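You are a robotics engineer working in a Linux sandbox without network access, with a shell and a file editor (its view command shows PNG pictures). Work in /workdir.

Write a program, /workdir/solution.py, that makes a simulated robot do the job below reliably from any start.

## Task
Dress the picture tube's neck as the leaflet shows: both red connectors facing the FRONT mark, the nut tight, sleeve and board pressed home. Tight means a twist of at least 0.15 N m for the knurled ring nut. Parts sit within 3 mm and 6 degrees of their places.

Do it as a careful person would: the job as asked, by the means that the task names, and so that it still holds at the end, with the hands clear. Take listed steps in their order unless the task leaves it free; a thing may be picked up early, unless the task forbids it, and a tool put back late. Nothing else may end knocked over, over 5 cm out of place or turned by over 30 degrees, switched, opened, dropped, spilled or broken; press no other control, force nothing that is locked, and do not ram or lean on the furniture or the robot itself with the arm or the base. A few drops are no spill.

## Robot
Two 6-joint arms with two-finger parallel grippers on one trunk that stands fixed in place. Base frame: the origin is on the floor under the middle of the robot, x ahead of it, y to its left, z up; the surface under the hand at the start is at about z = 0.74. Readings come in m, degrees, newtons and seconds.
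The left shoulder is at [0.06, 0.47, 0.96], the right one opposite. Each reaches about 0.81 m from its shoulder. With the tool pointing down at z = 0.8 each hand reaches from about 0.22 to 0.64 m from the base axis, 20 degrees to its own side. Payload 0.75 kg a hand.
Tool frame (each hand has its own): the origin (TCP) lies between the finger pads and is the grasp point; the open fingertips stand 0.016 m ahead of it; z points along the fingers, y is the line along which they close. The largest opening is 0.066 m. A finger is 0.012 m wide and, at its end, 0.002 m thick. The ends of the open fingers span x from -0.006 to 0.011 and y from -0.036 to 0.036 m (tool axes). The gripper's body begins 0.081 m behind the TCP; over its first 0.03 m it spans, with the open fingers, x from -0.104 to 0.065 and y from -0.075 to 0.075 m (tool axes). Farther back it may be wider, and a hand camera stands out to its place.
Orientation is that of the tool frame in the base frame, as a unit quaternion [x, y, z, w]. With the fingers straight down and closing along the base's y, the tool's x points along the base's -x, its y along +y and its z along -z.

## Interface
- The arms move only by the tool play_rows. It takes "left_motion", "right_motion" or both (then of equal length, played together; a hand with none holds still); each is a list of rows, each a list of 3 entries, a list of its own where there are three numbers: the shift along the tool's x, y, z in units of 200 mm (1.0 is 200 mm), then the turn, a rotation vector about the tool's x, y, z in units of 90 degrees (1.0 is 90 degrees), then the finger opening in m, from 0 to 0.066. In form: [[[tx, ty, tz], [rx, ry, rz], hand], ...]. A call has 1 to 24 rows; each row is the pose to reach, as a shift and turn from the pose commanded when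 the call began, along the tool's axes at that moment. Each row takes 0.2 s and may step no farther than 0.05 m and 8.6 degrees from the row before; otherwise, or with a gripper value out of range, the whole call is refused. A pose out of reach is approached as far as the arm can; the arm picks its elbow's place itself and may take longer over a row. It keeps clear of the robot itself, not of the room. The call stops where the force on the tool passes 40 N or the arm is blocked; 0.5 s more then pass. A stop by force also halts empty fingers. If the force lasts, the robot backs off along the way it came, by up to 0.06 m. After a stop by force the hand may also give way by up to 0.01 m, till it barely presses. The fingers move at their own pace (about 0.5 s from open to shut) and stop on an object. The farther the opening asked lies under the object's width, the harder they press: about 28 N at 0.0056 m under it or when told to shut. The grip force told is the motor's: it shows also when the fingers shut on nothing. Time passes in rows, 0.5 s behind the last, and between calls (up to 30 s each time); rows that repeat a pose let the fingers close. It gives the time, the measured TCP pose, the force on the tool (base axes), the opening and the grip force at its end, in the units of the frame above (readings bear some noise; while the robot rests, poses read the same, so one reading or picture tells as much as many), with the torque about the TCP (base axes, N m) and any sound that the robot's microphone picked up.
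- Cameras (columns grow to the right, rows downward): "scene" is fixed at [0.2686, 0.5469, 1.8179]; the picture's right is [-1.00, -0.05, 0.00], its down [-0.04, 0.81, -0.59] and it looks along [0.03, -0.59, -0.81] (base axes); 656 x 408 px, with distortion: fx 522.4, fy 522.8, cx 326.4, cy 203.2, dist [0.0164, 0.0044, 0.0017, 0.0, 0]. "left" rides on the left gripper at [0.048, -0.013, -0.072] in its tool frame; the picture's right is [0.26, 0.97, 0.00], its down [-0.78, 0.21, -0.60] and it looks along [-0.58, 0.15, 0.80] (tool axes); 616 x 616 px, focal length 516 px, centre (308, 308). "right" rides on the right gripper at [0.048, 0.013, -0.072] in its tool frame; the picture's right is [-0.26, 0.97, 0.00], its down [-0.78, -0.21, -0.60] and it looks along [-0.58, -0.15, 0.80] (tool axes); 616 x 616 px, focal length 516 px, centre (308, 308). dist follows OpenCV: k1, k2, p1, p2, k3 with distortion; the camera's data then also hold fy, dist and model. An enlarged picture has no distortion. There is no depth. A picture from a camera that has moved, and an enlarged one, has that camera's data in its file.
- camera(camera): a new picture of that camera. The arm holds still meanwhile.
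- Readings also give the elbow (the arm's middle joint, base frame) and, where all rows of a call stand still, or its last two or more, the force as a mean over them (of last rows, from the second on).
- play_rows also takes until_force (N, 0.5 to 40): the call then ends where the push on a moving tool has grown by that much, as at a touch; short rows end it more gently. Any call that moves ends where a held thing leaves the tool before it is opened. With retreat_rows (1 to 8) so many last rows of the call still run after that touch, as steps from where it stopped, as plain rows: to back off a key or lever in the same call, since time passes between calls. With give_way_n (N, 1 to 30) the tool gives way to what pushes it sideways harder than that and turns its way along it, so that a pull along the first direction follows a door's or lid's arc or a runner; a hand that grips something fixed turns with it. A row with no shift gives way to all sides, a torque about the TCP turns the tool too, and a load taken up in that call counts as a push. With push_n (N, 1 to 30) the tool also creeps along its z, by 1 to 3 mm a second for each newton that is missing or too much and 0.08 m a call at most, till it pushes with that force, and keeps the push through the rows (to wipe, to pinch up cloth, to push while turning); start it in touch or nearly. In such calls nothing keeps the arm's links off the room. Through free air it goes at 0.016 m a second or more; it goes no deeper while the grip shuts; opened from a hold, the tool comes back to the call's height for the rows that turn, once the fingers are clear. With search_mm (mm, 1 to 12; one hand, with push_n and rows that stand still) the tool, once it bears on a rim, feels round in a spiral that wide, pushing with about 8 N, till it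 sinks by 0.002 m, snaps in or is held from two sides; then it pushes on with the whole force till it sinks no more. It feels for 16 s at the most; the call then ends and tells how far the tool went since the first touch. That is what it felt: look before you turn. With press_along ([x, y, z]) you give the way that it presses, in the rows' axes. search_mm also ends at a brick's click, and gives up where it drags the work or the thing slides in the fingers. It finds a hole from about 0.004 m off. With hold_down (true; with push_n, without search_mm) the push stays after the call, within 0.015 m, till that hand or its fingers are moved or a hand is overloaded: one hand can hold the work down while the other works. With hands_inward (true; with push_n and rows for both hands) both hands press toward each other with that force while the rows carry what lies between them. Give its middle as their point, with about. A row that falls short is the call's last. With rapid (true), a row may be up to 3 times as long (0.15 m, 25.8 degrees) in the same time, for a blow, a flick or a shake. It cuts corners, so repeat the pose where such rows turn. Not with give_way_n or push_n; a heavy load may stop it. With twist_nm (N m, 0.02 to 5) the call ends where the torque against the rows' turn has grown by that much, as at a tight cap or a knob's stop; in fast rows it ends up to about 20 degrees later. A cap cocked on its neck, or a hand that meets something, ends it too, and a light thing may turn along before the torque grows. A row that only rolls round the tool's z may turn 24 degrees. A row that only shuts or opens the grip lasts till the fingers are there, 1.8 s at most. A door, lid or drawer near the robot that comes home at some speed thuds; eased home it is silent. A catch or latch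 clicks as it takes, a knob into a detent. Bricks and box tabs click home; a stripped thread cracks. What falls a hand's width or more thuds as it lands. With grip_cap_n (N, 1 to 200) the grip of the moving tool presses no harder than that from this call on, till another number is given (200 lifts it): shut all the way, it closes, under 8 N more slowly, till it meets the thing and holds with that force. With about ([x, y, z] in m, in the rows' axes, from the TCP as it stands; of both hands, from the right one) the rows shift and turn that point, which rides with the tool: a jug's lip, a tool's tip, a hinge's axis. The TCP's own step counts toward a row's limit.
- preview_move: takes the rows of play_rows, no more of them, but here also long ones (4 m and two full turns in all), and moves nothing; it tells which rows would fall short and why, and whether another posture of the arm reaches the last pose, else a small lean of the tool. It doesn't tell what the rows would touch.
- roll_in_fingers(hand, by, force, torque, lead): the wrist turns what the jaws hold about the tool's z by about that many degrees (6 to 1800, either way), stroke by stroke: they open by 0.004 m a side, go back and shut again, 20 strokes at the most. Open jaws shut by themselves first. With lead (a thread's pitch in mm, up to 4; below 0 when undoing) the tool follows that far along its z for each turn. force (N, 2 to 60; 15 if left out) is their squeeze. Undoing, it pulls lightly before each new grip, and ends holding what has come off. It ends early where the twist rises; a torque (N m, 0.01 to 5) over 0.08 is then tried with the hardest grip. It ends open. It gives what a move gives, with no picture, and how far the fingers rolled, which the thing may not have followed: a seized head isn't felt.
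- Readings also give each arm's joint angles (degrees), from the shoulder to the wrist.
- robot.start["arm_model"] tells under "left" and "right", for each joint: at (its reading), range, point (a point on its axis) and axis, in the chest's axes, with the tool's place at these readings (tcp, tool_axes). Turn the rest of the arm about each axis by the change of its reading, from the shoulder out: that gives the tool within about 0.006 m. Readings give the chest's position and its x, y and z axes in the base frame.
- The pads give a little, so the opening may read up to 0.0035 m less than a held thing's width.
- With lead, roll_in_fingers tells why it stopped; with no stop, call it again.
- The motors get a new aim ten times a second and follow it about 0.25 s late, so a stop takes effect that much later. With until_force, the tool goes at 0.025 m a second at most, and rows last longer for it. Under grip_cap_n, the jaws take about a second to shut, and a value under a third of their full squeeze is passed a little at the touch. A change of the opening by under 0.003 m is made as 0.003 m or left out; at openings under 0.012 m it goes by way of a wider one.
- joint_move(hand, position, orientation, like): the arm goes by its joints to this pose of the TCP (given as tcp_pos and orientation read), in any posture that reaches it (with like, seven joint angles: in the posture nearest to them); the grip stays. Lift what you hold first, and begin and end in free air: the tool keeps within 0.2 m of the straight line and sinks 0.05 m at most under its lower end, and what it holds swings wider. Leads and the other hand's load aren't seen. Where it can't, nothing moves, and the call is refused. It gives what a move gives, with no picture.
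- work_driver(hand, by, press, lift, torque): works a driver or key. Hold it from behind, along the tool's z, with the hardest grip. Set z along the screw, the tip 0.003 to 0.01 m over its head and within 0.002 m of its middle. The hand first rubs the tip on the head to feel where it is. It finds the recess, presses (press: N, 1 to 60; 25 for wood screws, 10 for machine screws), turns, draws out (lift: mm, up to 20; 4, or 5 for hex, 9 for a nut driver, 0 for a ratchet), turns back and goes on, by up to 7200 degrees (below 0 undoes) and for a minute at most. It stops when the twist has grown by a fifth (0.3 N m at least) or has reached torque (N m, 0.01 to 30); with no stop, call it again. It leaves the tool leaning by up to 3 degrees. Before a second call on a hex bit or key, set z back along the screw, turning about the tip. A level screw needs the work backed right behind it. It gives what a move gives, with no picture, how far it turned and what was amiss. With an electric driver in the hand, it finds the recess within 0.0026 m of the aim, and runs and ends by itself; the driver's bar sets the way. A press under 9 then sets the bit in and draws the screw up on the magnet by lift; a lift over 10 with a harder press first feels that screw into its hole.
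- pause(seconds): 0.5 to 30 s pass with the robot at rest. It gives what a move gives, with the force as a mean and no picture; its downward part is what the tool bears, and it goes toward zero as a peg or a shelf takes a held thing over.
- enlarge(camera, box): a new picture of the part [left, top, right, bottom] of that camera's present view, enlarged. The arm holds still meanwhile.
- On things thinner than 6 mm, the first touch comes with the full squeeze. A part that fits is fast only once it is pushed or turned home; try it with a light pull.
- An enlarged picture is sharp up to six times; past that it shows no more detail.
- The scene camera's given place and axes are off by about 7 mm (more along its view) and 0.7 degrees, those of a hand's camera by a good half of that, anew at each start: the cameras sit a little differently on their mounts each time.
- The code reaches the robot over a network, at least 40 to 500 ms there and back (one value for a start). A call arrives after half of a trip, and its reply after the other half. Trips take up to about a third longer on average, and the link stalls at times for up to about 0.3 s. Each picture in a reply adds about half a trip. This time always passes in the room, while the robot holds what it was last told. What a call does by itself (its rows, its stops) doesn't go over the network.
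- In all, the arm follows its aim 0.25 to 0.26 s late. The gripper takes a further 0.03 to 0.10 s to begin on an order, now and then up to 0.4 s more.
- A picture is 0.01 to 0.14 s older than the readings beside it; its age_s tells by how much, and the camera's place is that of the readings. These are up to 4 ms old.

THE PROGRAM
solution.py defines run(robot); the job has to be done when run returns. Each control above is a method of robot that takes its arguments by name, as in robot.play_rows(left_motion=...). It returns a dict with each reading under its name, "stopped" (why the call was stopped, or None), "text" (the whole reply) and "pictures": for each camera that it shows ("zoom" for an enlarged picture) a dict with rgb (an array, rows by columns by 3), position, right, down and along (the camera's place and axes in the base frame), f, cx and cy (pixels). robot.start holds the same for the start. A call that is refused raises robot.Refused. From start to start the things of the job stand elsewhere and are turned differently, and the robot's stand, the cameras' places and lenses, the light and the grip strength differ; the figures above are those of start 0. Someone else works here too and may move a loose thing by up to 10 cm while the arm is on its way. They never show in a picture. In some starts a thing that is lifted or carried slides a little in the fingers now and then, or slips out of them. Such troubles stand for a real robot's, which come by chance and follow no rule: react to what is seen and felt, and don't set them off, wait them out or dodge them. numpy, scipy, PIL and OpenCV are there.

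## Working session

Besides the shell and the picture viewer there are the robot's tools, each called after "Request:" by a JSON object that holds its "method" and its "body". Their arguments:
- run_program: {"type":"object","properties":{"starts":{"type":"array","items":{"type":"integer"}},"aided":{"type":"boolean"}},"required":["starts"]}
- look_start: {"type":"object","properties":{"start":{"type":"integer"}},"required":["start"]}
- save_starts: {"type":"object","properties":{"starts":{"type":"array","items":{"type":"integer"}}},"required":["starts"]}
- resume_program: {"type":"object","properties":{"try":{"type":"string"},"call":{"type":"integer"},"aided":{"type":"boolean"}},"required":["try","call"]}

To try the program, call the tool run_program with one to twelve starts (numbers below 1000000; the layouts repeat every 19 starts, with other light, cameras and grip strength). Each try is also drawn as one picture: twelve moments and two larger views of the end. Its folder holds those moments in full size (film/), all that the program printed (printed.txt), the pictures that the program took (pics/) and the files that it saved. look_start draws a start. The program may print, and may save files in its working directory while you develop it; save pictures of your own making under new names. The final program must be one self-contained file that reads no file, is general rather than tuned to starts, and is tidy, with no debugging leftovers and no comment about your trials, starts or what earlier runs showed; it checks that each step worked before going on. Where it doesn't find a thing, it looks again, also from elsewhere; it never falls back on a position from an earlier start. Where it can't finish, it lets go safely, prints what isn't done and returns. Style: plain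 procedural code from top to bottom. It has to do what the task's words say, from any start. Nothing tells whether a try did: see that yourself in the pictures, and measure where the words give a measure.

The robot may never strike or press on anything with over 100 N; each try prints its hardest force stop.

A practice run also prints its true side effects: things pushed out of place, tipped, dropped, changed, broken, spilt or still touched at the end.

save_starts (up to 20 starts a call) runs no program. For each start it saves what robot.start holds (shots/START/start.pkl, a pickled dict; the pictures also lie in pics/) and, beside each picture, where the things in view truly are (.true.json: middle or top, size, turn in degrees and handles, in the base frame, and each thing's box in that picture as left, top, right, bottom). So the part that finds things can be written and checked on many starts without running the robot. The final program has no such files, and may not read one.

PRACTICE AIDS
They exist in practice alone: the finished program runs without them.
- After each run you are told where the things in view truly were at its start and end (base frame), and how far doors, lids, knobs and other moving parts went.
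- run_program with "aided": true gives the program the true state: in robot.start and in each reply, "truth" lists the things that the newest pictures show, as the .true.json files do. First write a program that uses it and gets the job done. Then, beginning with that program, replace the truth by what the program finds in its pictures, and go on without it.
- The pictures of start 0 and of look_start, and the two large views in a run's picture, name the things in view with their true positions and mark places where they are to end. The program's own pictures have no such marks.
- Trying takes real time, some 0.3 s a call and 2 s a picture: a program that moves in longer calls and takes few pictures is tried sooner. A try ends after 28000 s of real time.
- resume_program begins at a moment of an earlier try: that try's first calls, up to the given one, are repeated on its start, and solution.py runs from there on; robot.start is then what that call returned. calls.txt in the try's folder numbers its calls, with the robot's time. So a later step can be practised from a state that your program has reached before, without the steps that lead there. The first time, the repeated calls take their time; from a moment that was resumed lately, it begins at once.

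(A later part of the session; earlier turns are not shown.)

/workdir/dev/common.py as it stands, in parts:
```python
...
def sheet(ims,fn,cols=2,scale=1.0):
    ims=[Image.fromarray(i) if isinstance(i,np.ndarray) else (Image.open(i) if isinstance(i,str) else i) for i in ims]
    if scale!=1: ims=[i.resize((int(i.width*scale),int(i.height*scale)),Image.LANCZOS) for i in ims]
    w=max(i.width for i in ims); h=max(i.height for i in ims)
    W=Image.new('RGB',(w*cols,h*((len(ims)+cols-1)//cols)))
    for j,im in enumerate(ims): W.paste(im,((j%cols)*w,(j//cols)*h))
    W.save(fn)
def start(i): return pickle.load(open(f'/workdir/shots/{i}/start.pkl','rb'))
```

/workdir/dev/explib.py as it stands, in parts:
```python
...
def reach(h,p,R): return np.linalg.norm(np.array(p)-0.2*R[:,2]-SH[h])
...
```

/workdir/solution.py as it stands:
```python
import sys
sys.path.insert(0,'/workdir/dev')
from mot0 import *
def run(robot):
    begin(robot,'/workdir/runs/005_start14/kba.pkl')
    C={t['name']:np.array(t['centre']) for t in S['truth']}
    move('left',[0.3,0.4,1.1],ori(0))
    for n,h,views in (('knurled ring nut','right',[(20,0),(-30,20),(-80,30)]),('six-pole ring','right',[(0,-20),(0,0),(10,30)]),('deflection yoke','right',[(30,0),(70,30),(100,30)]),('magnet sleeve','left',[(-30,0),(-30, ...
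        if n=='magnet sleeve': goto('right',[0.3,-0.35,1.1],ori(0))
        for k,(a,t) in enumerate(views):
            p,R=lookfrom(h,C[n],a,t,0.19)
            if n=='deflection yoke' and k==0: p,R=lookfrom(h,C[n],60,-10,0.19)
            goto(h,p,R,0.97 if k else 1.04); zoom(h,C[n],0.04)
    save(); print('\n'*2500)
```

View /workdir/pics/z14.png

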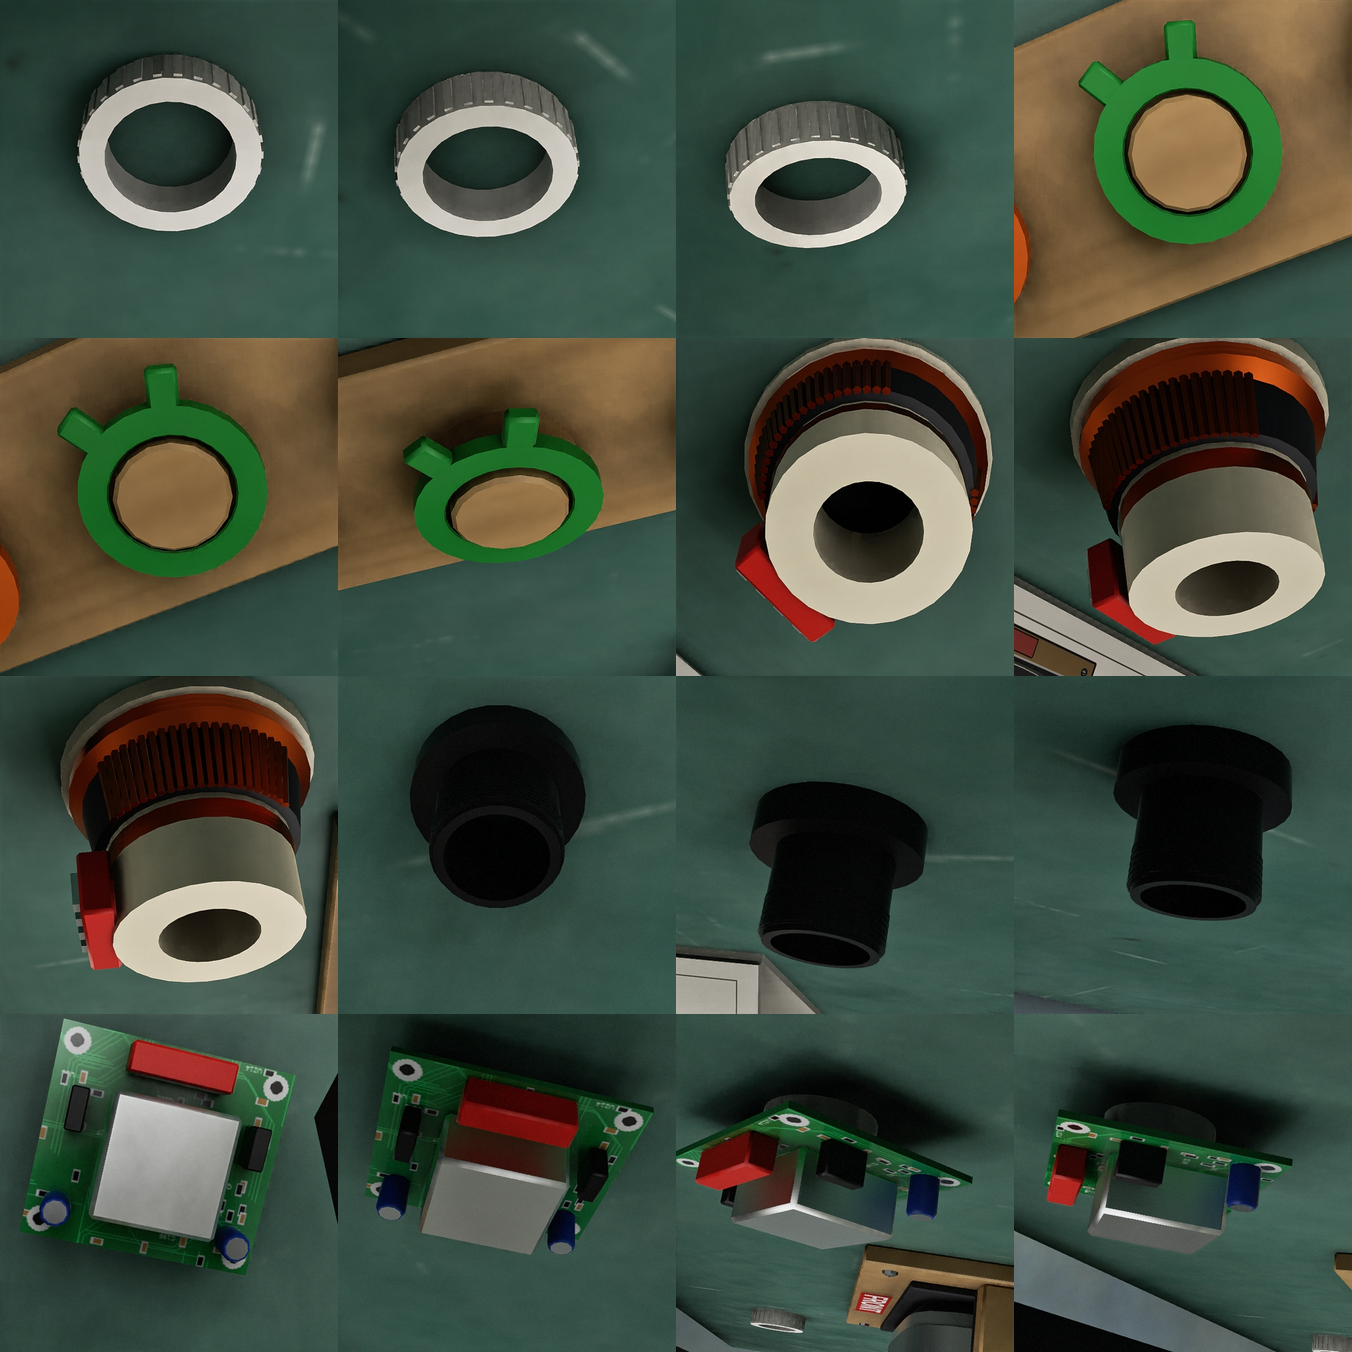

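```bash
cd /workdir/dev; python -c "
from common import *
import glob
fs=sorted(glob.glob('../runs/005_start16/pics/*.png'))
print(len(fs)); print([f.split('/')[-1] for f in fs])
sheet(fs[3:23],'../pics/a.png',5,0.45)
"; cat e2.py; cat ../runs/005_start16/solution.py
```

```text
45
['000_left.png', '000_right.png', '000_scene.png', '003_right.png', '006_right.png', '007_right.png', '008_zoom.png', '010_right.png', '013_right.png', '015_right.png', '018_right.png', '020_right.png', '021_right.png', '022_zoom.png', '024_right.png', '025_right.png', '026_zoom.png', '029_right.png', '031_right.png', '033_right.png', '036_right.png', '038_right.png', '039_right.png', '040_zoom.png', '042_right.png', '045_right.png', '047_right.png', '049_right.png', '053_left.png', '055_left.png', '058_left.png', '060_left.png', '063_left.png', '065_left.png', '068_left.png', '070_left.png', '072_left.png', '074_left.png', '077_left.png', '079_left.png', '081_left.png', '084_left.png', '086_left.png', '088_left.png', '090_left.png']
def run(robot):
    note(robot.start,'start')
    T=np.r_[tube(),0]
    for h,o in (('right','left'),('left','right')):
        s=1 if h=='right' else -1
        move(robot,o,[0.30,s*0.40,1.10],ori(0))
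        a0=az(h,T)
        for back,side,z,dy,t in [(0.14,0,1.08,0,0),(0.10,0,1.02,0,0),(0.14,0,1.02,-50,0),(0.14,0,1.02,50,0),(0.10,0.08,1.03,-70,0),(0.10,-0.08,1.03,70,0),(0.10,0,1.02,0,15),(0.10,0,1.02,0,30),(0.05,0,1.02,0,20),(0.06,0,1.02,-40,25),(0.06,0,1.02,40,25),(0.02,0,1.0,0,0),(0.02,0,1.0,-50,0),(0.24,0,1.0,0,10),(0.20,0,0.93,0,10),(0.22,0,1.08,0,-10),(0.14,0,1.08,0,0)]:
            a=a0+dy
            p=T-dirv(a0)*back+dirv(a0+90)*side+[0,0,z]; R=ori(a,t)
            while reach(h,p,R)>0.595: p-=dirv(a0)*0.005
            if p[0]<0.22 and z<0.99: continue
            r=move(robot,h,p,R)
            note(robot.camera(camera=h),'pic')
            if h=='right' and (back,dy) in ((0.10,0),(0.02,-50)): zoom(robot,h,T+[0,0,0.925],0.03)
    save()
import numpy as np, pickle
from scipy.spatial.transform import Rotation as Rot
DOWN=np.diag([-1.,1,-1])
LOG=[]
S={}
def note(r,tag=''):
    for k,v in r.items():
        if k not in('pictures',): S[k]=v
    LOG.append((tag,{k:v for k,v in r.items() if k!='pictures'},{c:{a:b for a,b in p.items() if a!='rgb'} for c,p in r.get('pictures',{}).items()}))
    return r
def pose(h): return np.array(S[h+'_tcp_pos']),Rot.from_quat(S[h+'_orientation']).as_matrix()
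def ori(yaw,tilt=0):
    return Rot.from_euler('z',yaw,degrees=True).as_matrix()@Rot.from_euler('y',-tilt,degrees=True).as_matrix()@DOWN
OPEN={'left':0.066,'right':0.066}
def move(robot,h,p,R=None,step=0.04,hold=0,tag='move',**kw):
    p0,R0=pose(h)
    if R is None: R=R0
    d=R0.T@(np.array(p)-p0); w=Rot.from_matrix(R0.T@R).as_rotvec(degrees=True)
    n=int(max(1,np.ceil(np.linalg.norm(d)/step),np.ceil(np.linalg.norm(w)/8)))
    rows=[[list(d*k/n/0.2),list(w*k/n/90),OPEN[h]] for k in list(range(1,n+1))+[n]*hold]
    return note(robot.play_rows(**{h+'_motion':rows},**kw),tag)
def rel(robot,h,d,w=(0,0,0),n=1,hold=0,tag='rel',**kw):
    p0,R0=pose(h)
    d=R0.T@np.array(d,float); w=R0.T@np.array(w,float)
    rows=[[list(d*k/n/0.2),list(w*k/n/90),OPEN[h]] for k in list(range(1,n+1))+[n]*hold]
    return note(robot.play_rows(**{h+'_motion':rows},**kw),tag)
def save(): pickle.dump(LOG,open('log.pkl','wb'))
TUBES={(0.333,-0.36):(0.352,-0.225),(0.317,-0.191):(0.43,-0.043),(0.383,-0.359):(0.412,-0.172),(0.394,-0.205):(0.406,-0.061),(0.3,-0.16):(0.477,-0.001),(0.288,-0.362):(0.352,-0.15),(0.437,-0.211):(0.457,-0.005),(0.232,-0.221):(0.381,-0.194),(0.289,-0.265):(0.406,-0.139),(0.269,-0.279):(0.423,-0.194),(0.268,-0.266):(0.339,-0.065),(0.523,-0.206):(0.501,-0.076),(0.351,-0.147):(0.339,-0.01),(0.322,-0.274):(0.37,-0.112),(0.267,-0.242):(0.41,-0.056),(0.244,-0.316):(0.341,-0.132),(0.235,-0.318):(0.355,-0.105),(0.3,-0.328):(0.361,-0.165),(0.356,-0.161):(0.41,-0.016)}
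def truth(name):
    return [t for t in S['truth'] if t['name']==name][0]
def tube():
    n=np.array(truth('knurled ring nut')['centre'][:2])
    return np.array(TUBES[min(TUBES,key=lambda k:np.linalg.norm(n-k))])
SH={'left':np.array([0.06,0.47,0.96]),'right':np.array([0.06,-0.47,0.96])}
def reach(h,p,R): return np.linalg.norm(np.array(p)-0.2*R[:,2]-SH[h])
def zoom(robot,h,X,r):
    p=note(robot.camera(camera=h),'pic')['pictures'][h]
    R=np.stack([p['right'],p['down'],p['along']],1); q=(np.array(X)-p['position'])@R
    u=q[:2]/q[2]*p['f']+[p['cx'],p['cy']]; s=max(52,r/q[2]*p['f'])
    u=np.clip(u,s,616-s)
    return note(robot.enlarge(camera=h,box=[int(u[0]-s),int(u[1]-s),int(u[0]-s)+int(2*s),int(u[1]-s)+int(2*s)]),'zoom')
def az(h,p): return np.degrees(np.arctan2(p[1]-SH[h][1],p[0]-SH[h][0]))
def dirv(a): return np.array([np.cos(np.radians(a)),np.sin(np.radians(a)),0])
def run(robot):
    note(robot.start,'start')
    T=np.r_[tube(),0]
    for h,o in (('right','left'),('left','right')):
        s=1 if h=='right' else -1
        move(robot,o,[0.30,s*0.40,1.10],ori(0))
        a0=az(h,T)
        for back,side,z,dy,t in [(0.14,0,1.08,0,0),(0.10,0,1.02,0,0),(0.14,0,1.02,-50,0),(0.14,0,1.02,50,0),(0.10,0.08,1.03,-70,0),(0.10,-0.08,1.03,70,0),(0.10,0,1.02,0,15),(0.10,0,1.02,0,30),(0.05,0,1.02,0,20),(0.06,0,1.02,-40,25),(0.06,0,1.02,40,25),(0.02,0,1.0,0,0),(0.02,0,1.0,-50,0),(0.24,0,1.0,0,10),(0.20,0,0.93,0,10),(0.22,0,1.08,0,-10),(0.14,0,1.08,0,0)]:
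            a=a0+dy
            p=T-dirv(a0)*back+dirv(a0+90)*side+[0,0,z]; R=ori(a,t)
            while reach(h,p,R)>0.595: p-=dirv(a0)*0.005
            if p[0]<0.22 and z<0.99: continue
            r=move(robot,h,p,R)
            note(robot.camera(camera=h),'pic')
            if h=='right' and (back,dy) in ((0.10,0),(0.02,-50)): zoom(robot,h,T+[0,0,0.925],0.03)
    save()
```

View /workdir/pics/a.png

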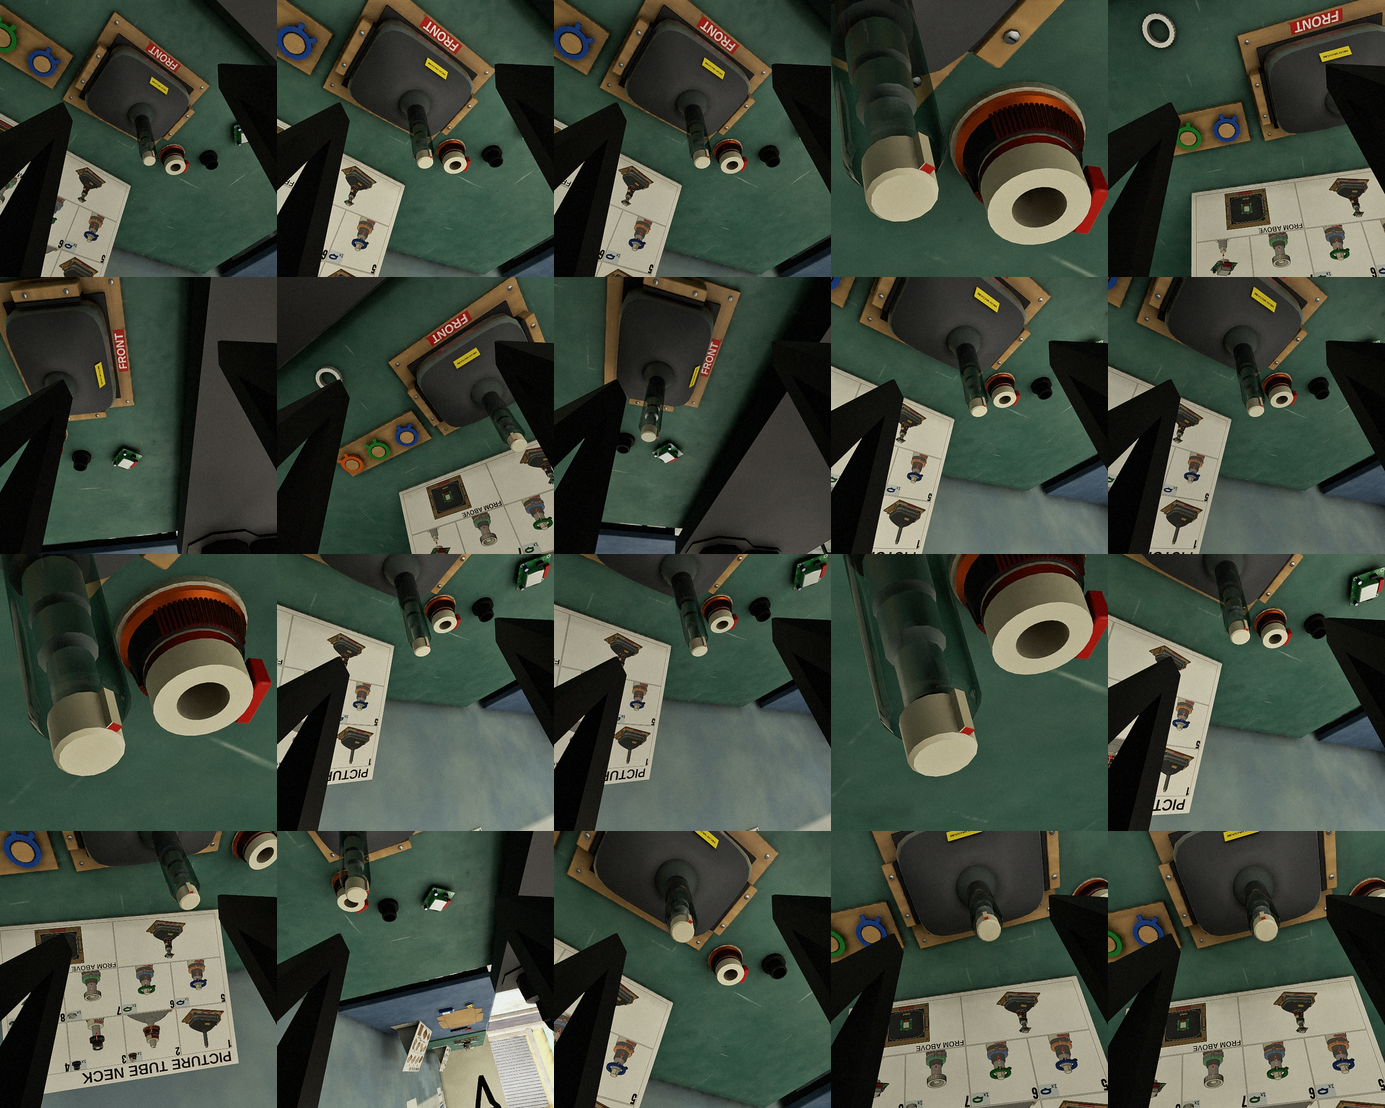

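```bash
mkdir -p /workdir/src && cd /workdir/src && cat > a_kin.py <<'EOF'
import itertools

import cv2
import numpy as np
from scipy.linalg import block_diag
from scipy.spatial.transform import Rotation

UP = np.array([0.0, 0.0, 1.0])
HANDS = ("right", "left")
WIDE_OPEN = 0.066
REACH = 0.597

ARMS = {}
WORLD = {}


# ---------------------------------------------------------------- geometry and the arm's kinematics

def turn(vector):
    return Rotation.from_rotvec(vector).as_matrix()


def turn_of(matrix):
    return Rotation.from_matrix(matrix).as_rotvec()


def rz(angle):
    c, s = np.cos(angle), np.sin(angle)
    return np.array([[c, -s, 0], [s, c, 0], [0, 0, 1.0]])


def ry(angle):
    c, s = np.cos(angle), np.sin(angle)
    return np.array([[c, 0, s], [0, 1.0, 0], [-s, 0, c]])


def wrap(angle):
    return (angle + np.pi) % (2 * np.pi) - np.pi


def norm(vector):
    return np.linalg.norm(vector, axis=-1)


def nearest_turn(matrix):
    u, _, v = np.linalg.svd(matrix)
    return u @ v


def pointing(heading, lean):
    """Tool axes with the fingers down, the camera facing the heading and the fingertips leaning that way."""
    return rz(heading) @ ry(np.pi - lean)


def make_arm(start, hand):
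    model, picture = start["arm_model"][hand], start["pictures"][hand]
    points = np.array(model["point"])
    side = 1.0 if hand == "right" else -1.0
    gaze = np.array([[-0.2560 * side, -0.7755, -0.5771], [0.9667, -0.2055 * side, -0.1527 * side], [0, -0.5969, 0.8023]])
    return dict(name=hand, side=side, shoulder=points[1] + np.round(start["chest position"], 3),
                upper=norm(points[3] - points[1]), fore=norm(points[5] - points[3]), hand=norm(model["tcp"] - points[5]),
                eye=np.array([0.0483, 0.01285 * side, -0.072]), gaze=nearest_turn(gaze), focal=picture["f"],
                size=picture["rgb"].shape[0], error=np.zeros(15), grip=WIDE_OPEN)


def forward(arm, q):
    """TCP, tool axes, and each joint's axis and pivot."""
    waist = rz(q[0])
    upper = waist @ ry(q[1])
    fore = upper @ ry(q[2])
    rolled = fore @ rz(q[3])
    tool = rolled @ ry(q[4]) @ rz(q[5])
    elbow = arm["shoulder"] + arm["upper"] * upper[:, 2]
    wrist = elbow + arm["fore"] * fore[:, 2]
    axes = np.array([UP, waist[:, 1], waist[:, 1], fore[:, 2], rolled[:, 1], tool[:, 2]])
    pivots = np.array([arm["shoulder"], arm["shoulder"], elbow, wrist, wrist, wrist])
    return wrist + arm["hand"] * tool[:, 2], tool, axes, pivots


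def inverse(arm, p, R):
    w = p - arm["hand"] * R[:, 2] - arm["shoulder"]
    a, b = arm["upper"], arm["fore"]
    waist = np.arctan2(w[1], w[0])
    elbow = np.arccos(min(1.0, (w @ w - a * a - b * b) / (2 * a * b)))
    shoulder = np.arctan2(np.hypot(w[0], w[1]), w[2]) - np.arctan2(b * np.sin(elbow), a + b * np.cos(elbow))
    M = (rz(waist) @ ry(shoulder + elbow)).T @ R
    return np.array([waist, shoulder, elbow, np.arctan2(M[1, 2], M[0, 2]),
                     np.arccos(np.clip(M[2, 2], -1, 1)), np.arctan2(M[2, 1], -M[2, 0])])


def as_true(arm, p, R):
    """Where the tool is when it reads (p, R). arm["error"]: joint offsets, camera shift, camera turn, base shift."""
    p, R = forward(arm, inverse(arm, p, R) + arm["error"][:6])[:2]
    return p + arm["error"][12:], R


def as_read(arm, p, R):
    return forward(arm, inverse(arm, p - arm["error"][12:], R) - arm["error"][:6])[:2]


def camera_pose(arm, q):
    """The hand camera's place and axes at the read joint angles, and how they depend on arm["error"]."""
    error = arm["error"]
    p, R, axes, pivots = forward(arm, q + error[:6])
    eye = p + R @ (arm["eye"] + error[6:9])
    slope = np.zeros((6, 15))
    slope[:3, :6], slope[3:, :6] = np.cross(axes, eye - pivots).T, axes.T
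    slope[:3, 6:9], slope[3:, 9:12], slope[:3, 12:] = R, R, np.eye(3)
    return eye + error[12:], R @ turn(error[9:12]) @ arm["gaze"], slope


def within_reach(arm, p, R):
    """R, leant as little as it takes for the wrist to reach."""
    for _ in range(80):
        w = p - arm["hand"] * R[:, 2] - arm["shoulder"] - arm["error"][12:]
        if norm(w) <= REACH + 0.004:
            break
        axis = np.cross(R[:, 2], w)
        R = turn(axis / norm(axis) * 0.015) @ R
    return R
EOF
cat > b_move.py <<'EOF'


# ---------------------------------------------------------------- moving and taking pictures

def note(reply):
    for hand, arm in ARMS.items():
        if hand + "_tcp_pos" in reply:
            arm["read"] = np.array(reply[hand + "_tcp_pos"]), Rotation.from_quat(reply[hand + "_orientation"]).as_matrix()
            arm["opening"] = reply[hand + "_opening"]
            arm["force"] = np.array(reply[hand + "_ft_force"])
    return reply


def where(arm):
    return as_true(arm, *arm["read"])


def play(arm, poses, **options):
    """Command the tool through poses (as read), in rows short enough to be accepted."""
    path, (p, R) = [], arm["aim"]
    for goal_p, goal_R in poses:
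        w = turn_of(goal_R @ R.T)
        n = int(max(1, np.ceil(norm(w) / 0.145), np.ceil(norm(goal_p - p) / 0.048)))
        path += [(p + (goal_p - p) * k / n, turn(w * k / n) @ R) for k in range(1, n + 1)]
        p, R = goal_p, goal_R
    for first in range(0, len(path), 24):
        (p0, R0), part = arm["aim"], path[first:first + 24]
        rows = [[(R0.T @ (p - p0) / 0.2).tolist(), (turn_of(R0.T @ R) / (np.pi / 2)).tolist(), float(arm["grip"])]
                for p, R in part]
        reply = note(WORLD["robot"].play_rows(**{arm["name"] + "_motion": rows}, **options))
        arm["aim"] = arm["read"] if reply["stopped"] else part[-1]
        if reply["stopped"]:
            break
    return reply


def line(arm, a, b, step):
    """Poses along the straight line from a to b, turning the way that keeps the wrist off its stop."""
    qa, qb = (inverse(arm, p, within_reach(arm, p, R)) for p, R in (a, b))
    yaw = (qb[0] - qa[0]) - (qb[5] - qa[5])
    w = turn_of(rz(-yaw) @ b[1] @ a[1].T)
    n = int(max(1, np.ceil(norm(b[0] - a[0]) / step), np.ceil((abs(yaw) + norm(w)) / 0.12)))
    return [(a[0] + (b[0] - a[0]) * k / n, rz(yaw * k / n) @ turn(w * k / n) @ a[1]) for k in range(1, n + 1)]


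def move(arm, *goals, step=0.035, rest=1, **options):
    """Go through the true poses in straight lines."""
    poses, last = [], as_true(arm, *arm["aim"])
    for goal in goals:
        poses += [as_read(arm, p, within_reach(arm, p, R)) for p, R in line(arm, last, goal, step)]
        last = goal
    return play(arm, poses + poses[-1:] * rest, **options)


def picture_of(arm, reply):
    picture = next(iter(reply["pictures"].values()))
    R = nearest_turn(np.stack([picture["right"], picture["down"], picture["along"]], 1)) @ arm["gaze"].T
    joints = inverse(arm, np.array(picture["position"]) - R @ arm["eye"], R)
    eye, axes, _ = camera_pose(arm, joints)
    return dict(arm=arm, joints=joints, eye=eye, axes=axes, rgb=np.asarray(picture["rgb"]), f=picture["f"],
                centre=np.array([picture["cx"], picture["cy"]]), tool=as_true(arm, *forward(arm, joints)[:2]))


def photograph(arm):
    return picture_of(arm, WORLD["robot"].camera(camera=arm["name"]))


def close_up(arm, point, radius):
    """An enlarged picture of what lies within the radius of the point."""
    eye, axes, _ = camera_pose(arm, inverse(arm, *arm["read"]))
    seen, middle = (point - eye) @ axes, arm["size"] // 2
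    half = int(np.clip(radius / max(seen[2], 0.02) * arm["focal"], middle / 6 + 1, middle))
    u, v = (int(c) for c in np.clip(seen[:2] / max(seen[2], 0.02) * arm["focal"] + middle, half, 2 * middle - half))
    return picture_of(arm, WORLD["robot"].enlarge(camera=arm["name"], box=[u - half, v - half, u + half, v + half]))


def project(picture, points):
    seen = (points - picture["eye"]) @ picture["axes"]
    return seen[..., :2] / np.maximum(seen[..., 2:], 1e-3) * picture["f"] + picture["centre"]


def survey_pose(arm, x, inward, z, heading, lean):
    p = np.array([x, arm["shoulder"][1] + arm["side"] * inward, z])
    return p, pointing(np.radians(heading) * arm["side"], np.radians(lean))


PARKED = (0.28, -0.02, 1.10, 0, 0)
SURVEY = [(0.30, 0.00, 1.08, 0, -15), (0.36, -0.06, 1.06, 35, -10), (0.27, 0.12, 1.08, -35, -5), (0.28, 0.14, 1.10, 10, 0),
          (0.42, 0.15, 1.08, 75, -10), (0.27, 0.22, 1.06, 35, 20), (0.36, 0.30, 1.06, 60, -10), (0.30, 0.32, 1.08, 0, -15),
          (0.27, 0.38, 1.06, -30, 10), (0.28, 0.36, 1.06, 15, 25)]


def survey(arm):
    pictures = []
    for pose in SURVEY:
        move(arm, survey_pose(arm, *pose), rest=2)
        pictures.append(photograph(arm))
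    move(arm, survey_pose(arm, *PARKED))
    return pictures


def begin(robot):
    WORLD.clear()
    WORLD["robot"] = robot
    for hand in HANDS:
        ARMS[hand] = make_arm(robot.start, hand)
    note(robot.start)
    for arm in ARMS.values():
        arm["aim"] = arm["read"]
EOF
cat > /workdir/dev/L.py <<'EOF'
import glob as _g, pickle, sys, time
for _f in sorted(_g.glob('/workdir/src/[a-y]_*.py')):
    exec(compile(open(_f).read(),_f,'exec'))
np.set_printoptions(precision=4,suppress=True,linewidth=170)
D=np.degrees; Rd=np.radians
def dump(o,fn): pickle.dump(o,open(fn,'wb'))
def load(fn): return pickle.load(open(fn,'rb'))
def hush(): print('\n'*2500)
EOF
cat > /workdir/solution.py <<'EOF'
import sys
sys.path.insert(0,'/workdir/dev')
from L import *
def run(robot):
    begin(robot)
    for arm in ARMS.values(): move(arm,survey_pose(arm,*PARKED))
    P=survey(ARMS['left'])+survey(ARMS['right'])
    dump((ARMS,P,robot.start.get('truth')),'survey.pkl')
    hush()
EOF
cd /workdir/dev; python -c "
from L import *
st=load('/workdir/shots/0/start.pkl')
print(st['arm_model']['right'])
arm=make_arm(st,'right')
for s in SURVEY+[PARKED]: print(D(inverse(arm,*survey_pose(arm,*s))).round(0))
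for i in range(19):
    s=load('/workdir/shots/%d/start.pkl'%i); print(i,s['left_tcp_pos'],s['right_tcp_pos'],s['pictures']['right']['f'],s['pictures']['left']['f'])
"; df -h /workdir
```

```text
{'at': [38.5, -1.09, 0.0, 83.5, 0.01, 98.41, 38.34], 'range': [[-175.0, 175.0], [-104.0, 70.0], [0.0, 0.0], [2.0, 178.0], [-175.0, 175.0], [-105.0, 126.0], [-175.0, 175.0]], 'point': [[0.06, -0.47, -0.048], [0.06, -0.47, 0.0], [0.06, -0.47, 0.0], [0.1021, -0.4365, 0.3011], [0.2573, -0.3131, 0.3275], [0.3348, -0.2514, 0.3407], [0.3337, -0.2523, 0.236]], 'axis': [[0.0, 0.0, 1.0], [-0.6225, 0.7826, 0.0], [0.0, 0.0, 0.0], [-0.6225, 0.7826, 0.0], [0.7757, 0.6171, 0.1321], [-0.6225, 0.7826, 0.0002], [-0.0113, -0.0088, -0.9999]], 'slides': [False, False, False, False, False, False, False], 'tcp': [0.3327, -0.2531, 0.141], 'tool_axes': [[-0.9999, -0.002, 0.0105], [-0.0021, 1.0, -0.0088], [-0.0105, -0.0088, -0.9999]]}
[  0.  -2.  90.   0. 106.   0.]
[ -7.   6.  86.  -7.  96. -42.]
[26. -9. 96.  4. 96. 61.]
[32. -7. 90. -0. 97. 22.]
[ 26.  22.  62.  -8. 103. -50.]
[ 50. -12. 104.  -5.  68.  16.]
[ 46.  32.  52.  -2. 107. -14.]
[ 48.  26.  56.  12. 107.  50.]
[ 66.  27.  59. -10.  95.  95.]
[ 68.  12.  81. -21.  72.  57.]
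[ -5. -14.  96.   0.  98.  -5.]
0 [0.3966, 0.4707, 1.0958] [0.3327, -0.2531, 1.1008] 516.1 516.1
1 [0.2628, 0.1215, 1.1002] [0.28, -0.0687, 1.0993] 516.1 516.1
2 [0.3969, 0.4697, 1.1308] [0.3112, -0.2798, 1.1362] 516.1 516.1
3 [0.264, 0.1192, 1.0999] [0.2781, -0.0778, 1.0994] 516.1 516.1
4 [0.3033, 0.1823, 1.1004] [0.2723, -0.0959, 1.0994] 516.1 516.1
5 [0.2815, 0.0657, 1.0991] [0.4044, -0.3559, 1.101] 516.1 516.1
6 [0.2977, 0.1915, 1.1005] [0.2745, -0.0891, 1.0998] 516.1 516.1
7 [0.3966, 0.4698, 1.096] [0.3472, -0.2847, 1.1008] 516.1 516.1
8 [0.2831, 0.0575, 1.0993] [0.3083, -0.1739, 1.1401] 516.1 516.1
9 [0.2831, 0.0552, 1.0991] [0.302, -0.1827, 1.1001] 516.1 516.1
10 [0.2759, 0.085, 1.0997] [0.2893, -0.2029, 1.1373] 516.1 516.1
11 [0.313, 0.1649, 1.1002] [0.2626, -0.12, 1.1001] 516.1 516.1
12 [0.3162, 0.1587, 1.1004] [0.2754, -0.0866, 1.1002] 516.1 516.1
13 [0.2733, 0.0948, 1.0999] [0.268, -0.1061, 1.1249] 516.1 516.1
14 [0.2763, 0.0827, 1.0997] [0.2607, -0.1245, 1.1005] 516.1 516.1
15 [0.2692, 0.1049, 1.0995] [0.2701, -0.1025, 1.0998] 516.1 516.1
16 [0.2618, 0.1226, 1.0998] [0.2716, -0.0991, 1.0998] 516.1 516.1
17 [0.2848, 0.0481, 1.0992] [0.2918, -0.1999, 1.1008] 516.1 516.1
18 [0.2957, 0.1938, 1.1006] [0.2742, -0.0891, 1.0992] 516.1 516.1
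Filesystem      Size  Used Avail Use% Mounted on
/dev/vda        252G  1.6G   80G   2% /
```

```bash
cd /workdir/dev; python -c "
from L import *
for i in range(19):
    s=load('/workdir/shots/%d/start.pkl'%i)
    out=[]
    for h in HANDS:
        arm=make_arm(s,h); p=s['pictures'][h]; m=s['arm_model'][h]
        R=nearest_turn(np.array(m['tool_axes']).T); t=np.array(m['tcp'])+s['chest position']
        C=nearest_turn(np.stack([p['right'],p['down'],p['along']],1))
        out.append(((p['position']-t)@R*1000).round(2)); out.append(D(turn_of(R.T@C@arm['gaze'].T)).round(3))
    print(i,*out,s['chest position'],np.array(s['chest axes']).ravel()[[1,2,5]])
print(s['pictures']['right'].keys(), s['pictures']['right']['right'], s['right_orientation'])
"
```

```text
0 [ 47.74  12.16 -72.41] [0.013 0.01  0.03 ] [ 48.28 -12.86 -72.11] [ 0.017 -0.006  0.032] [-0.0, 0.0, 0.9599] [0. 0. 0.]
1 [ 49.27  12.97 -72.22] [ 0.048 -0.041 -0.034] [ 48.   -13.17 -71.92] [ 0.078 -0.039 -0.045] [-0.0001, 0.0, 0.96] [0. 0. 0.]
2 [ 47.77  13.15 -71.96] [ 0.048 -0.002  0.117] [ 48.42 -12.77 -71.66] [0.066 0.002 0.137] [-0.0, -0.0, 0.9601] [-0.0004  0.      0.    ]
3 [ 47.64  13.4  -72.06] [0.072 0.049 0.013] [ 48.59 -12.46 -72.22] [0.067 0.072 0.012] [0.0001, -0.0002, 0.96] [-0.0004  0.      0.    ]
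4 [ 48.74  12.94 -72.5 ] [ 0.033 -0.125  0.056] [ 48.11 -13.12 -72.04] [ 0.016 -0.127  0.046] [0.0, 0.0001, 0.96] [-0.0004  0.      0.    ]
5 [ 47.53  12.6  -72.05] [-0.076  0.059  0.051] [ 48.34 -12.83 -71.66] [-0.072  0.06   0.037] [-0.0001, 0.0001, 0.9601] [-0.0004  0.      0.    ]
6 [ 48.76  13.32 -72.14] [-0.031  0.007  0.085] [ 48.22 -13.24 -72.01] [-0.037  0.01   0.075] [0.0, 0.0001, 0.96] [-0.0004  0.      0.    ]
7 [ 47.97  13.45 -72.28] [0.013 0.112 0.015] [ 48.44 -12.82 -71.97] [0.012 0.131 0.033] [-0.0001, 0.0001, 0.9599] [0. 0. 0.]
8 [ 49.27  12.78 -72.04] [-0.048 -0.016  0.078] [ 48.49 -13.05 -72.13] [-0.038 -0.014  0.058] [0.0001, -0.0, 0.9601] [-0.0004  0.      0.    ]
9 [ 48.96  12.39 -72.  ] [-0.037  0.016 -0.05 ] [ 48.15 -13.06 -71.79] [-0.023  0.002 -0.046] [-0.0, 0.0001, 0.9601] [0. 0. 0.]
10 [ 49.    12.26 -72.13] [ 0.104  0.05  -0.004] [ 48.35 -13.06 -72.09] [0.096 0.051 0.006] [0.0002, 0.0001, 0.96] [0. 0. 0.]
11 [ 46.58  13.07 -69.22] [-0.049 -0.065 -0.061] [ 48.4  -13.01 -71.95] [-0.059 -0.053 -0.046] [-0.0, 0.0, 0.9599] [0. 0. 0.]
12 [ 48.56  12.11 -72.33] [-0.09  -0.02   0.038] [ 48.28 -12.48 -72.23] [-0.075 -0.023  0.033] [0.0, -0.0004, 0.9599] [-0.0004  0.      0.    ]
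13 [ 48.98  12.85 -72.41] [-0.005 -0.023  0.118] [ 48.34 -12.97 -72.16] [ 0.004 -0.043  0.12 ] [-0.0, -0.0, 0.9598] [0. 0. 0.]
14 [ 48.93  12.46 -72.19] [ 0.015 -0.044 -0.093] [ 48.26 -12.94 -71.85] [ 0.006 -0.072 -0.1  ] [-0.0001, -0.0, 0.9601] [0. 0. 0.]
15 [ 48.77  11.76 -72.33] [ 0.051 -0.026  0.034] [ 47.98 -12.73 -72.18] [ 0.065 -0.024  0.028] [-0.0, 0.0, 0.9598] [-0.0004  0.      0.    ]
16 [ 47.76  11.84 -71.94] [-0.011  0.023 -0.033] [ 48.05 -12.79 -71.88] [-0.024  0.025 -0.035] [0.0001, -0.0, 0.96] [-0.0004  0.      0.    ]
17 [ 49.61  13.21 -71.69] [-0.037  0.034 -0.037] [ 48.38 -13.06 -72.06] [-0.044  0.034 -0.031] [-0.0001, -0.0, 0.96] [0. 0. 0.]
18 [ 47.47  13.24 -72.59] [ 0.035 -0.001 -0.018] [ 48.22 -12.73 -72.26] [ 0.027 -0.005 -0.009] [-0.0001, -0.0, 0.9598] [0. 0. 0.]
dict_keys(['position', 'right', 'down', 'along', 'f', 'cx', 'cy', 'age_s', 'rgb']) [ 0.252   0.9676 -0.0165] [-0.002, 1.0, -0.007, -0.004]
```

Request:
{"method": "run_program", "body": {"starts": [19,20,21,22,23,24,25,26,27,28], "aided": true}}

```text
start 19: the program ran to its end; ended at 82 s after 44 calls; force stops 0; side effects: none; picture: runs/009_start19/film.png
truly, at the start (base frame, m): deflection yoke middle [0.312, 0.154, 0.763], turned -116.0 degrees; purity ring middle [0.368, -0.575, 0.76], turned -85.0 degrees; four-pole ring middle [0.39, -0.443, 0.76], turned -120.0 degrees; six-pole ring middle [0.379, -0.51, 0.76], turned -95.0 degrees; magnet sleeve middle [0.344, 0.028, 0.756], turned -104.0 degrees; knurled ring nut middle [0.333, -0.36, 0.745], turned 159.0 degrees; neck board middle [0.298, -0.062, 0.754], turned -143.0 degrees; peg board middle [0.382, -0.51, 0.752], turned -100.0 degrees; leaflet middle [0.619, -0.296, 0.873], turned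 -110.0 degrees
truly, at the end (base frame, m): deflection yoke middle [0.312, 0.154, 0.763], turned -116.0 degrees; purity ring middle [0.368, -0.575, 0.76], turned -85.0 degrees; four-pole ring middle [0.39, -0.443, 0.76], turned -120.0 degrees; six-pole ring middle [0.379, -0.51, 0.76], turned -95.0 degrees; magnet sleeve middle [0.344, 0.028, 0.756], turned -104.0 degrees; knurled ring nut middle [0.333, -0.36, 0.745], turned 159.0 degrees; neck board middle [0.298, -0.062, 0.754], turned -143.0 degrees; peg board middle [0.382, -0.51, 0.752], turned -100.0 degrees

start 20: the program ran to its end; ended at 71 s after 44 calls; force stops 0; side effects: none; picture: runs/009_start20/film.png
truly, at the start (base frame, m): deflection yoke middle [0.529, 0.116, 0.763], turned -81.0 degrees; purity ring middle [0.447, -0.392, 0.76], turned -73.0 degrees; four-pole ring middle [0.443, -0.258, 0.76], turned -108.0 degrees; six-pole ring middle [0.445, -0.326, 0.76], turned -83.0 degrees; magnet sleeve middle [0.405, 0.221, 0.756], turned -120.0 degrees; knurled ring nut middle [0.317, -0.192, 0.745], turned 37.0 degrees; neck board middle [0.36, 0.118, 0.754], turned -157.0 degrees
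truly, at the end (base frame, m): deflection yoke middle [0.529, 0.116, 0.763], turned -81.0 degrees; purity ring middle [0.447, -0.392, 0.76], turned -73.0 degrees; four-pole ring middle [0.443, -0.258, 0.76], turned -108.0 degrees; six-pole ring middle [0.445, -0.326, 0.76], turned -83.0 degrees; magnet sleeve middle [0.405, 0.221, 0.756], turned -120.0 degrees; knurled ring nut middle [0.317, -0.192, 0.745], turned 37.0 degrees; neck board middle [0.36, 0.118, 0.754], turned -157.0 degrees; peg board middle [0.448, -0.325, 0.752], turned -88.0 degrees

start 21: the program ran to its end; ended at 76 s after 44 calls; force stops 0; side effects: none; picture: runs/009_start21/film.png
truly, at the start (base frame, m): deflection yoke middle [0.529, -0.083, 0.763], turned 114.0 degrees; purity ring middle [0.542, -0.504, 0.76], turned -51.0 degrees; four-pole ring middle [0.487, -0.381, 0.76], turned -86.0 degrees; six-pole ring middle [0.514, -0.443, 0.76], turned -61.0 degrees; magnet sleeve middle [0.441, 0.066, 0.756], turned -76.0 degrees; knurled ring nut middle [0.383, -0.359, 0.745], turned -124.0 degrees; neck board middle [0.355, 0.025, 0.754], turned -116.0 degrees
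truly, at the end (base frame, m): deflection yoke middle [0.529, -0.083, 0.763], turned 114.0 degrees; purity ring middle [0.542, -0.504, 0.76], turned -51.0 degrees; four-pole ring middle [0.487, -0.381, 0.76], turned -86.0 degrees; six-pole ring middle [0.514, -0.443, 0.76], turned -61.0 degrees; magnet sleeve middle [0.441, 0.066, 0.756], turned -76.0 degrees; knurled ring nut middle [0.383, -0.359, 0.745], turned -124.0 degrees; neck board middle [0.355, 0.025, 0.754], turned -116.0 degrees; peg board middle [0.517, -0.441, 0.752], turned -66.0 degrees

start 22: the program ran to its end; ended at 70 s after 44 calls; force stops 0; side effects: none; picture: runs/009_start22/film.png
truly, at the start (base frame, m): deflection yoke middle [0.427, 0.082, 0.763], turned -113.0 degrees; purity ring middle [0.489, -0.356, 0.76], turned -70.0 degrees; four-pole ring middle [0.477, -0.223, 0.76], turned -105.0 degrees; six-pole ring middle [0.483, -0.29, 0.76], turned -80.0 degrees; magnet sleeve middle [0.548, 0.209, 0.756], turned -115.0 degrees; knurled ring nut middle [0.394, -0.205, 0.745], turned 6.0 degrees; neck board middle [0.259, 0.154, 0.754], turned 12.0 degrees
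truly, at the end (base frame, m): deflection yoke middle [0.427, 0.082, 0.763], turned -113.0 degrees; purity ring middle [0.489, -0.356, 0.76], turned -70.0 degrees; four-pole ring middle [0.477, -0.223, 0.76], turned -105.0 degrees; six-pole ring middle [0.483, -0.29, 0.76], turned -80.0 degrees; magnet sleeve middle [0.548, 0.209, 0.756], turned -115.0 degrees; knurled ring nut middle [0.394, -0.205, 0.745], turned 6.0 degrees; neck board middle [0.259, 0.154, 0.754], turned 12.0 degrees

start 23: the program ran to its end; ended at 78 s after 44 calls; force stops 0; side effects: none; picture: runs/009_start23/film.png
truly, at the start (base frame, m): deflection yoke middle [0.581, 0.093, 0.763], turned 124.0 degrees; purity ring middle [0.503, -0.33, 0.76], turned -95.0 degrees; four-pole ring middle [0.549, -0.205, 0.76], turned -130.0 degrees; six-pole ring middle [0.526, -0.268, 0.76], turned -105.0 degrees; magnet sleeve middle [0.482, 0.218, 0.756], turned -32.0 degrees; knurled ring nut middle [0.3, -0.16, 0.745], turned -156.0 degrees; neck board middle [0.291, 0.196, 0.754], turned -118.0 degrees
truly, at the end (base frame, m): deflection yoke middle [0.581, 0.093, 0.763], turned 124.0 degrees; purity ring middle [0.503, -0.33, 0.76], turned -95.0 degrees; four-pole ring middle [0.549, -0.205, 0.76], turned -130.0 degrees; six-pole ring middle [0.526, -0.268, 0.76], turned -105.0 degrees; magnet sleeve middle [0.482, 0.218, 0.756], turned -32.0 degrees; knurled ring nut middle [0.3, -0.16, 0.745], turned -156.0 degrees; neck board middle [0.291, 0.196, 0.754], turned -118.0 degrees

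start 24: the program ran to its end; ended at 83 s after 44 calls; force stops 0; side effects: none; picture: runs/009_start24/film.png
truly, at the start (base frame, m): deflection yoke middle [0.478, -0.036, 0.763], turned -50.0 degrees; purity ring middle [0.442, -0.496, 0.76], turned -92.0 degrees; four-pole ring middle [0.482, -0.368, 0.76], turned -127.0 degrees; six-pole ring middle [0.462, -0.432, 0.76], turned -102.0 degrees; magnet sleeve middle [0.295, -0.016, 0.756], turned -78.0 degrees; knurled ring nut middle [0.288, -0.362, 0.745], turned -26.0 degrees; neck board middle [0.294, 0.068, 0.754], turned -141.0 degrees; peg board middle [0.465, -0.433, 0.752], turned -107.0 degrees
truly, at the end (base frame, m): deflection yoke middle [0.478, -0.036, 0.763], turned -50.0 degrees; purity ring middle [0.442, -0.496, 0.76], turned -92.0 degrees; four-pole ring middle [0.482, -0.368, 0.76], turned -127.0 degrees; six-pole ring middle [0.462, -0.432, 0.76], turned -102.0 degrees; magnet sleeve middle [0.295, -0.016, 0.756], turned -78.0 degrees; knurled ring nut middle [0.288, -0.362, 0.745], turned -26.0 degrees; neck board middle [0.294, 0.068, 0.754], turned -141.0 degrees; peg board middle [0.465, -0.433, 0.752], turned -107.0 degrees

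start 25: the program ran to its end; ended at 82 s after 44 calls; force stops 0; side effects: none; picture: runs/009_start25/film.png
truly, at the start (base frame, m): deflection yoke middle [0.624, 0.373, 0.763], turned 158.0 degrees; purity ring middle [0.569, -0.315, 0.76], turned -73.0 degrees; four-pole ring middle [0.564, -0.181, 0.76], turned -108.0 degrees; six-pole ring middle [0.566, -0.248, 0.76], turned -83.0 degrees; magnet sleeve middle [0.539, 0.119, 0.756], turned -86.0 degrees; knurled ring nut middle [0.437, -0.211, 0.745], turned -77.0 degrees; neck board middle [0.382, 0.114, 0.754], turned -132.0 degrees
truly, at the end (base frame, m): deflection yoke middle [0.624, 0.373, 0.763], turned 158.0 degrees; four-pole ring middle [0.564, -0.181, 0.76], turned -108.0 degrees; six-pole ring middle [0.566, -0.248, 0.76], turned -83.0 degrees; magnet sleeve middle [0.539, 0.119, 0.756], turned -86.0 degrees; knurled ring nut middle [0.437, -0.211, 0.745], turned -77.0 degrees; neck board middle [0.382, 0.114, 0.754], turned -132.0 degrees

start 26: the program ran to its end; ended at 67 s after 44 calls; force stops 0; side effects: none; picture: runs/009_start26/film.png
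truly, at the start (base frame, m): deflection yoke middle [0.525, -0.271, 0.763], turned -120.0 degrees; purity ring middle [0.243, -0.494, 0.76], turned -94.0 degrees; four-pole ring middle [0.287, -0.367, 0.76], turned -129.0 degrees; six-pole ring middle [0.265, -0.431, 0.76], turned -104.0 degrees; magnet sleeve middle [0.641, -0.153, 0.756], turned -154.0 degrees; knurled ring nut middle [0.232, -0.221, 0.745], turned 100.0 degrees; neck board middle [0.46, 0.088, 0.754], turned 155.0 degrees; leaflet middle [0.598, -0.464, 0.873], turned -129.0 degrees; peg board middle [0.268, -0.432, 0.752], turned -109.0 degrees
truly, at the end (base frame, m): deflection yoke middle [0.525, -0.271, 0.763], turned -120.0 degrees; purity ring middle [0.243, -0.494, 0.76], turned -94.0 degrees; four-pole ring middle [0.287, -0.367, 0.76], turned -129.0 degrees; six-pole ring middle [0.265, -0.431, 0.76], turned -104.0 degrees; magnet sleeve middle [0.641, -0.153, 0.756], turned -154.0 degrees; knurled ring nut middle [0.232, -0.221, 0.745], turned 100.0 degrees; neck board middle [0.46, 0.088, 0.754], turned 155.0 degrees; peg board middle [0.268, -0.432, 0.752], turned -109.0 degrees; leaflet middle [0.598, -0.464, 0.873], turned -129.0 degrees

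start 27: the program ran to its end; ended at 81 s after 44 calls; force stops 0; side effects: none; picture: runs/009_start27/film.png
truly, at the start (base frame, m): deflection yoke middle [0.458, 0.034, 0.763], turned 67.0 degrees; purity ring middle [0.521, -0.446, 0.76], turned -69.0 degrees; four-pole ring middle [0.509, -0.313, 0.76], turned -104.0 degrees; six-pole ring middle [0.515, -0.38, 0.76], turned -79.0 degrees; magnet sleeve middle [0.516, 0.136, 0.756], turned -59.0 degrees; knurled ring nut middle [0.289, -0.265, 0.745], turned -4.0 degrees; neck board middle [0.267, -0.015, 0.754], turned -101.0 degrees
truly, at the end (base frame, m): deflection yoke middle [0.458, 0.034, 0.763], turned 67.0 degrees; purity ring middle [0.521, -0.446, 0.76], turned -69.0 degrees; six-pole ring middle [0.515, -0.38, 0.76], turned -79.0 degrees; magnet sleeve middle [0.516, 0.136, 0.756], turned -59.0 degrees; neck board middle [0.267, -0.015, 0.754], turned -101.0 degrees; peg board middle [0.518, -0.379, 0.752], turned -84.0 degrees

start 28: the program ran to its end; ended at 70 s after 44 calls; force stops 0; side effects: none; picture: runs/009_start28/film.png
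truly, at the start (base frame, m): deflection yoke middle [0.408, -0.02, 0.763], turned -96.0 degrees; purity ring middle [0.419, -0.448, 0.76], turned -77.0 degrees; four-pole ring middle [0.424, -0.314, 0.76], turned -112.0 degrees; six-pole ring middle [0.421, -0.381, 0.76], turned -87.0 degrees; magnet sleeve middle [0.548, 0.138, 0.756], turned 15.0 degrees; knurled ring nut middle [0.269, -0.279, 0.745], turned -39.0 degrees; neck board middle [0.282, 0.008, 0.754], turned -121.0 degrees; peg board middle [0.425, -0.381, 0.752], turned -92.0 degrees
truly, at the end (base frame, m): deflection yoke middle [0.408, -0.02, 0.763], turned -96.0 degrees; purity ring middle [0.419, -0.448, 0.76], turned -77.0 degrees; four-pole ring middle [0.424, -0.314, 0.76], turned -112.0 degrees; six-pole ring middle [0.421, -0.381, 0.76], turned -87.0 degrees; magnet sleeve middle [0.548, 0.138, 0.756], turned 15.0 degrees; knurled ring nut middle [0.269, -0.279, 0.745], turned -39.0 degrees; neck board middle [0.282, 0.008, 0.754], turned -121.0 degrees; peg board middle [0.425, -0.381, 0.752], turned -92.0 degrees
```

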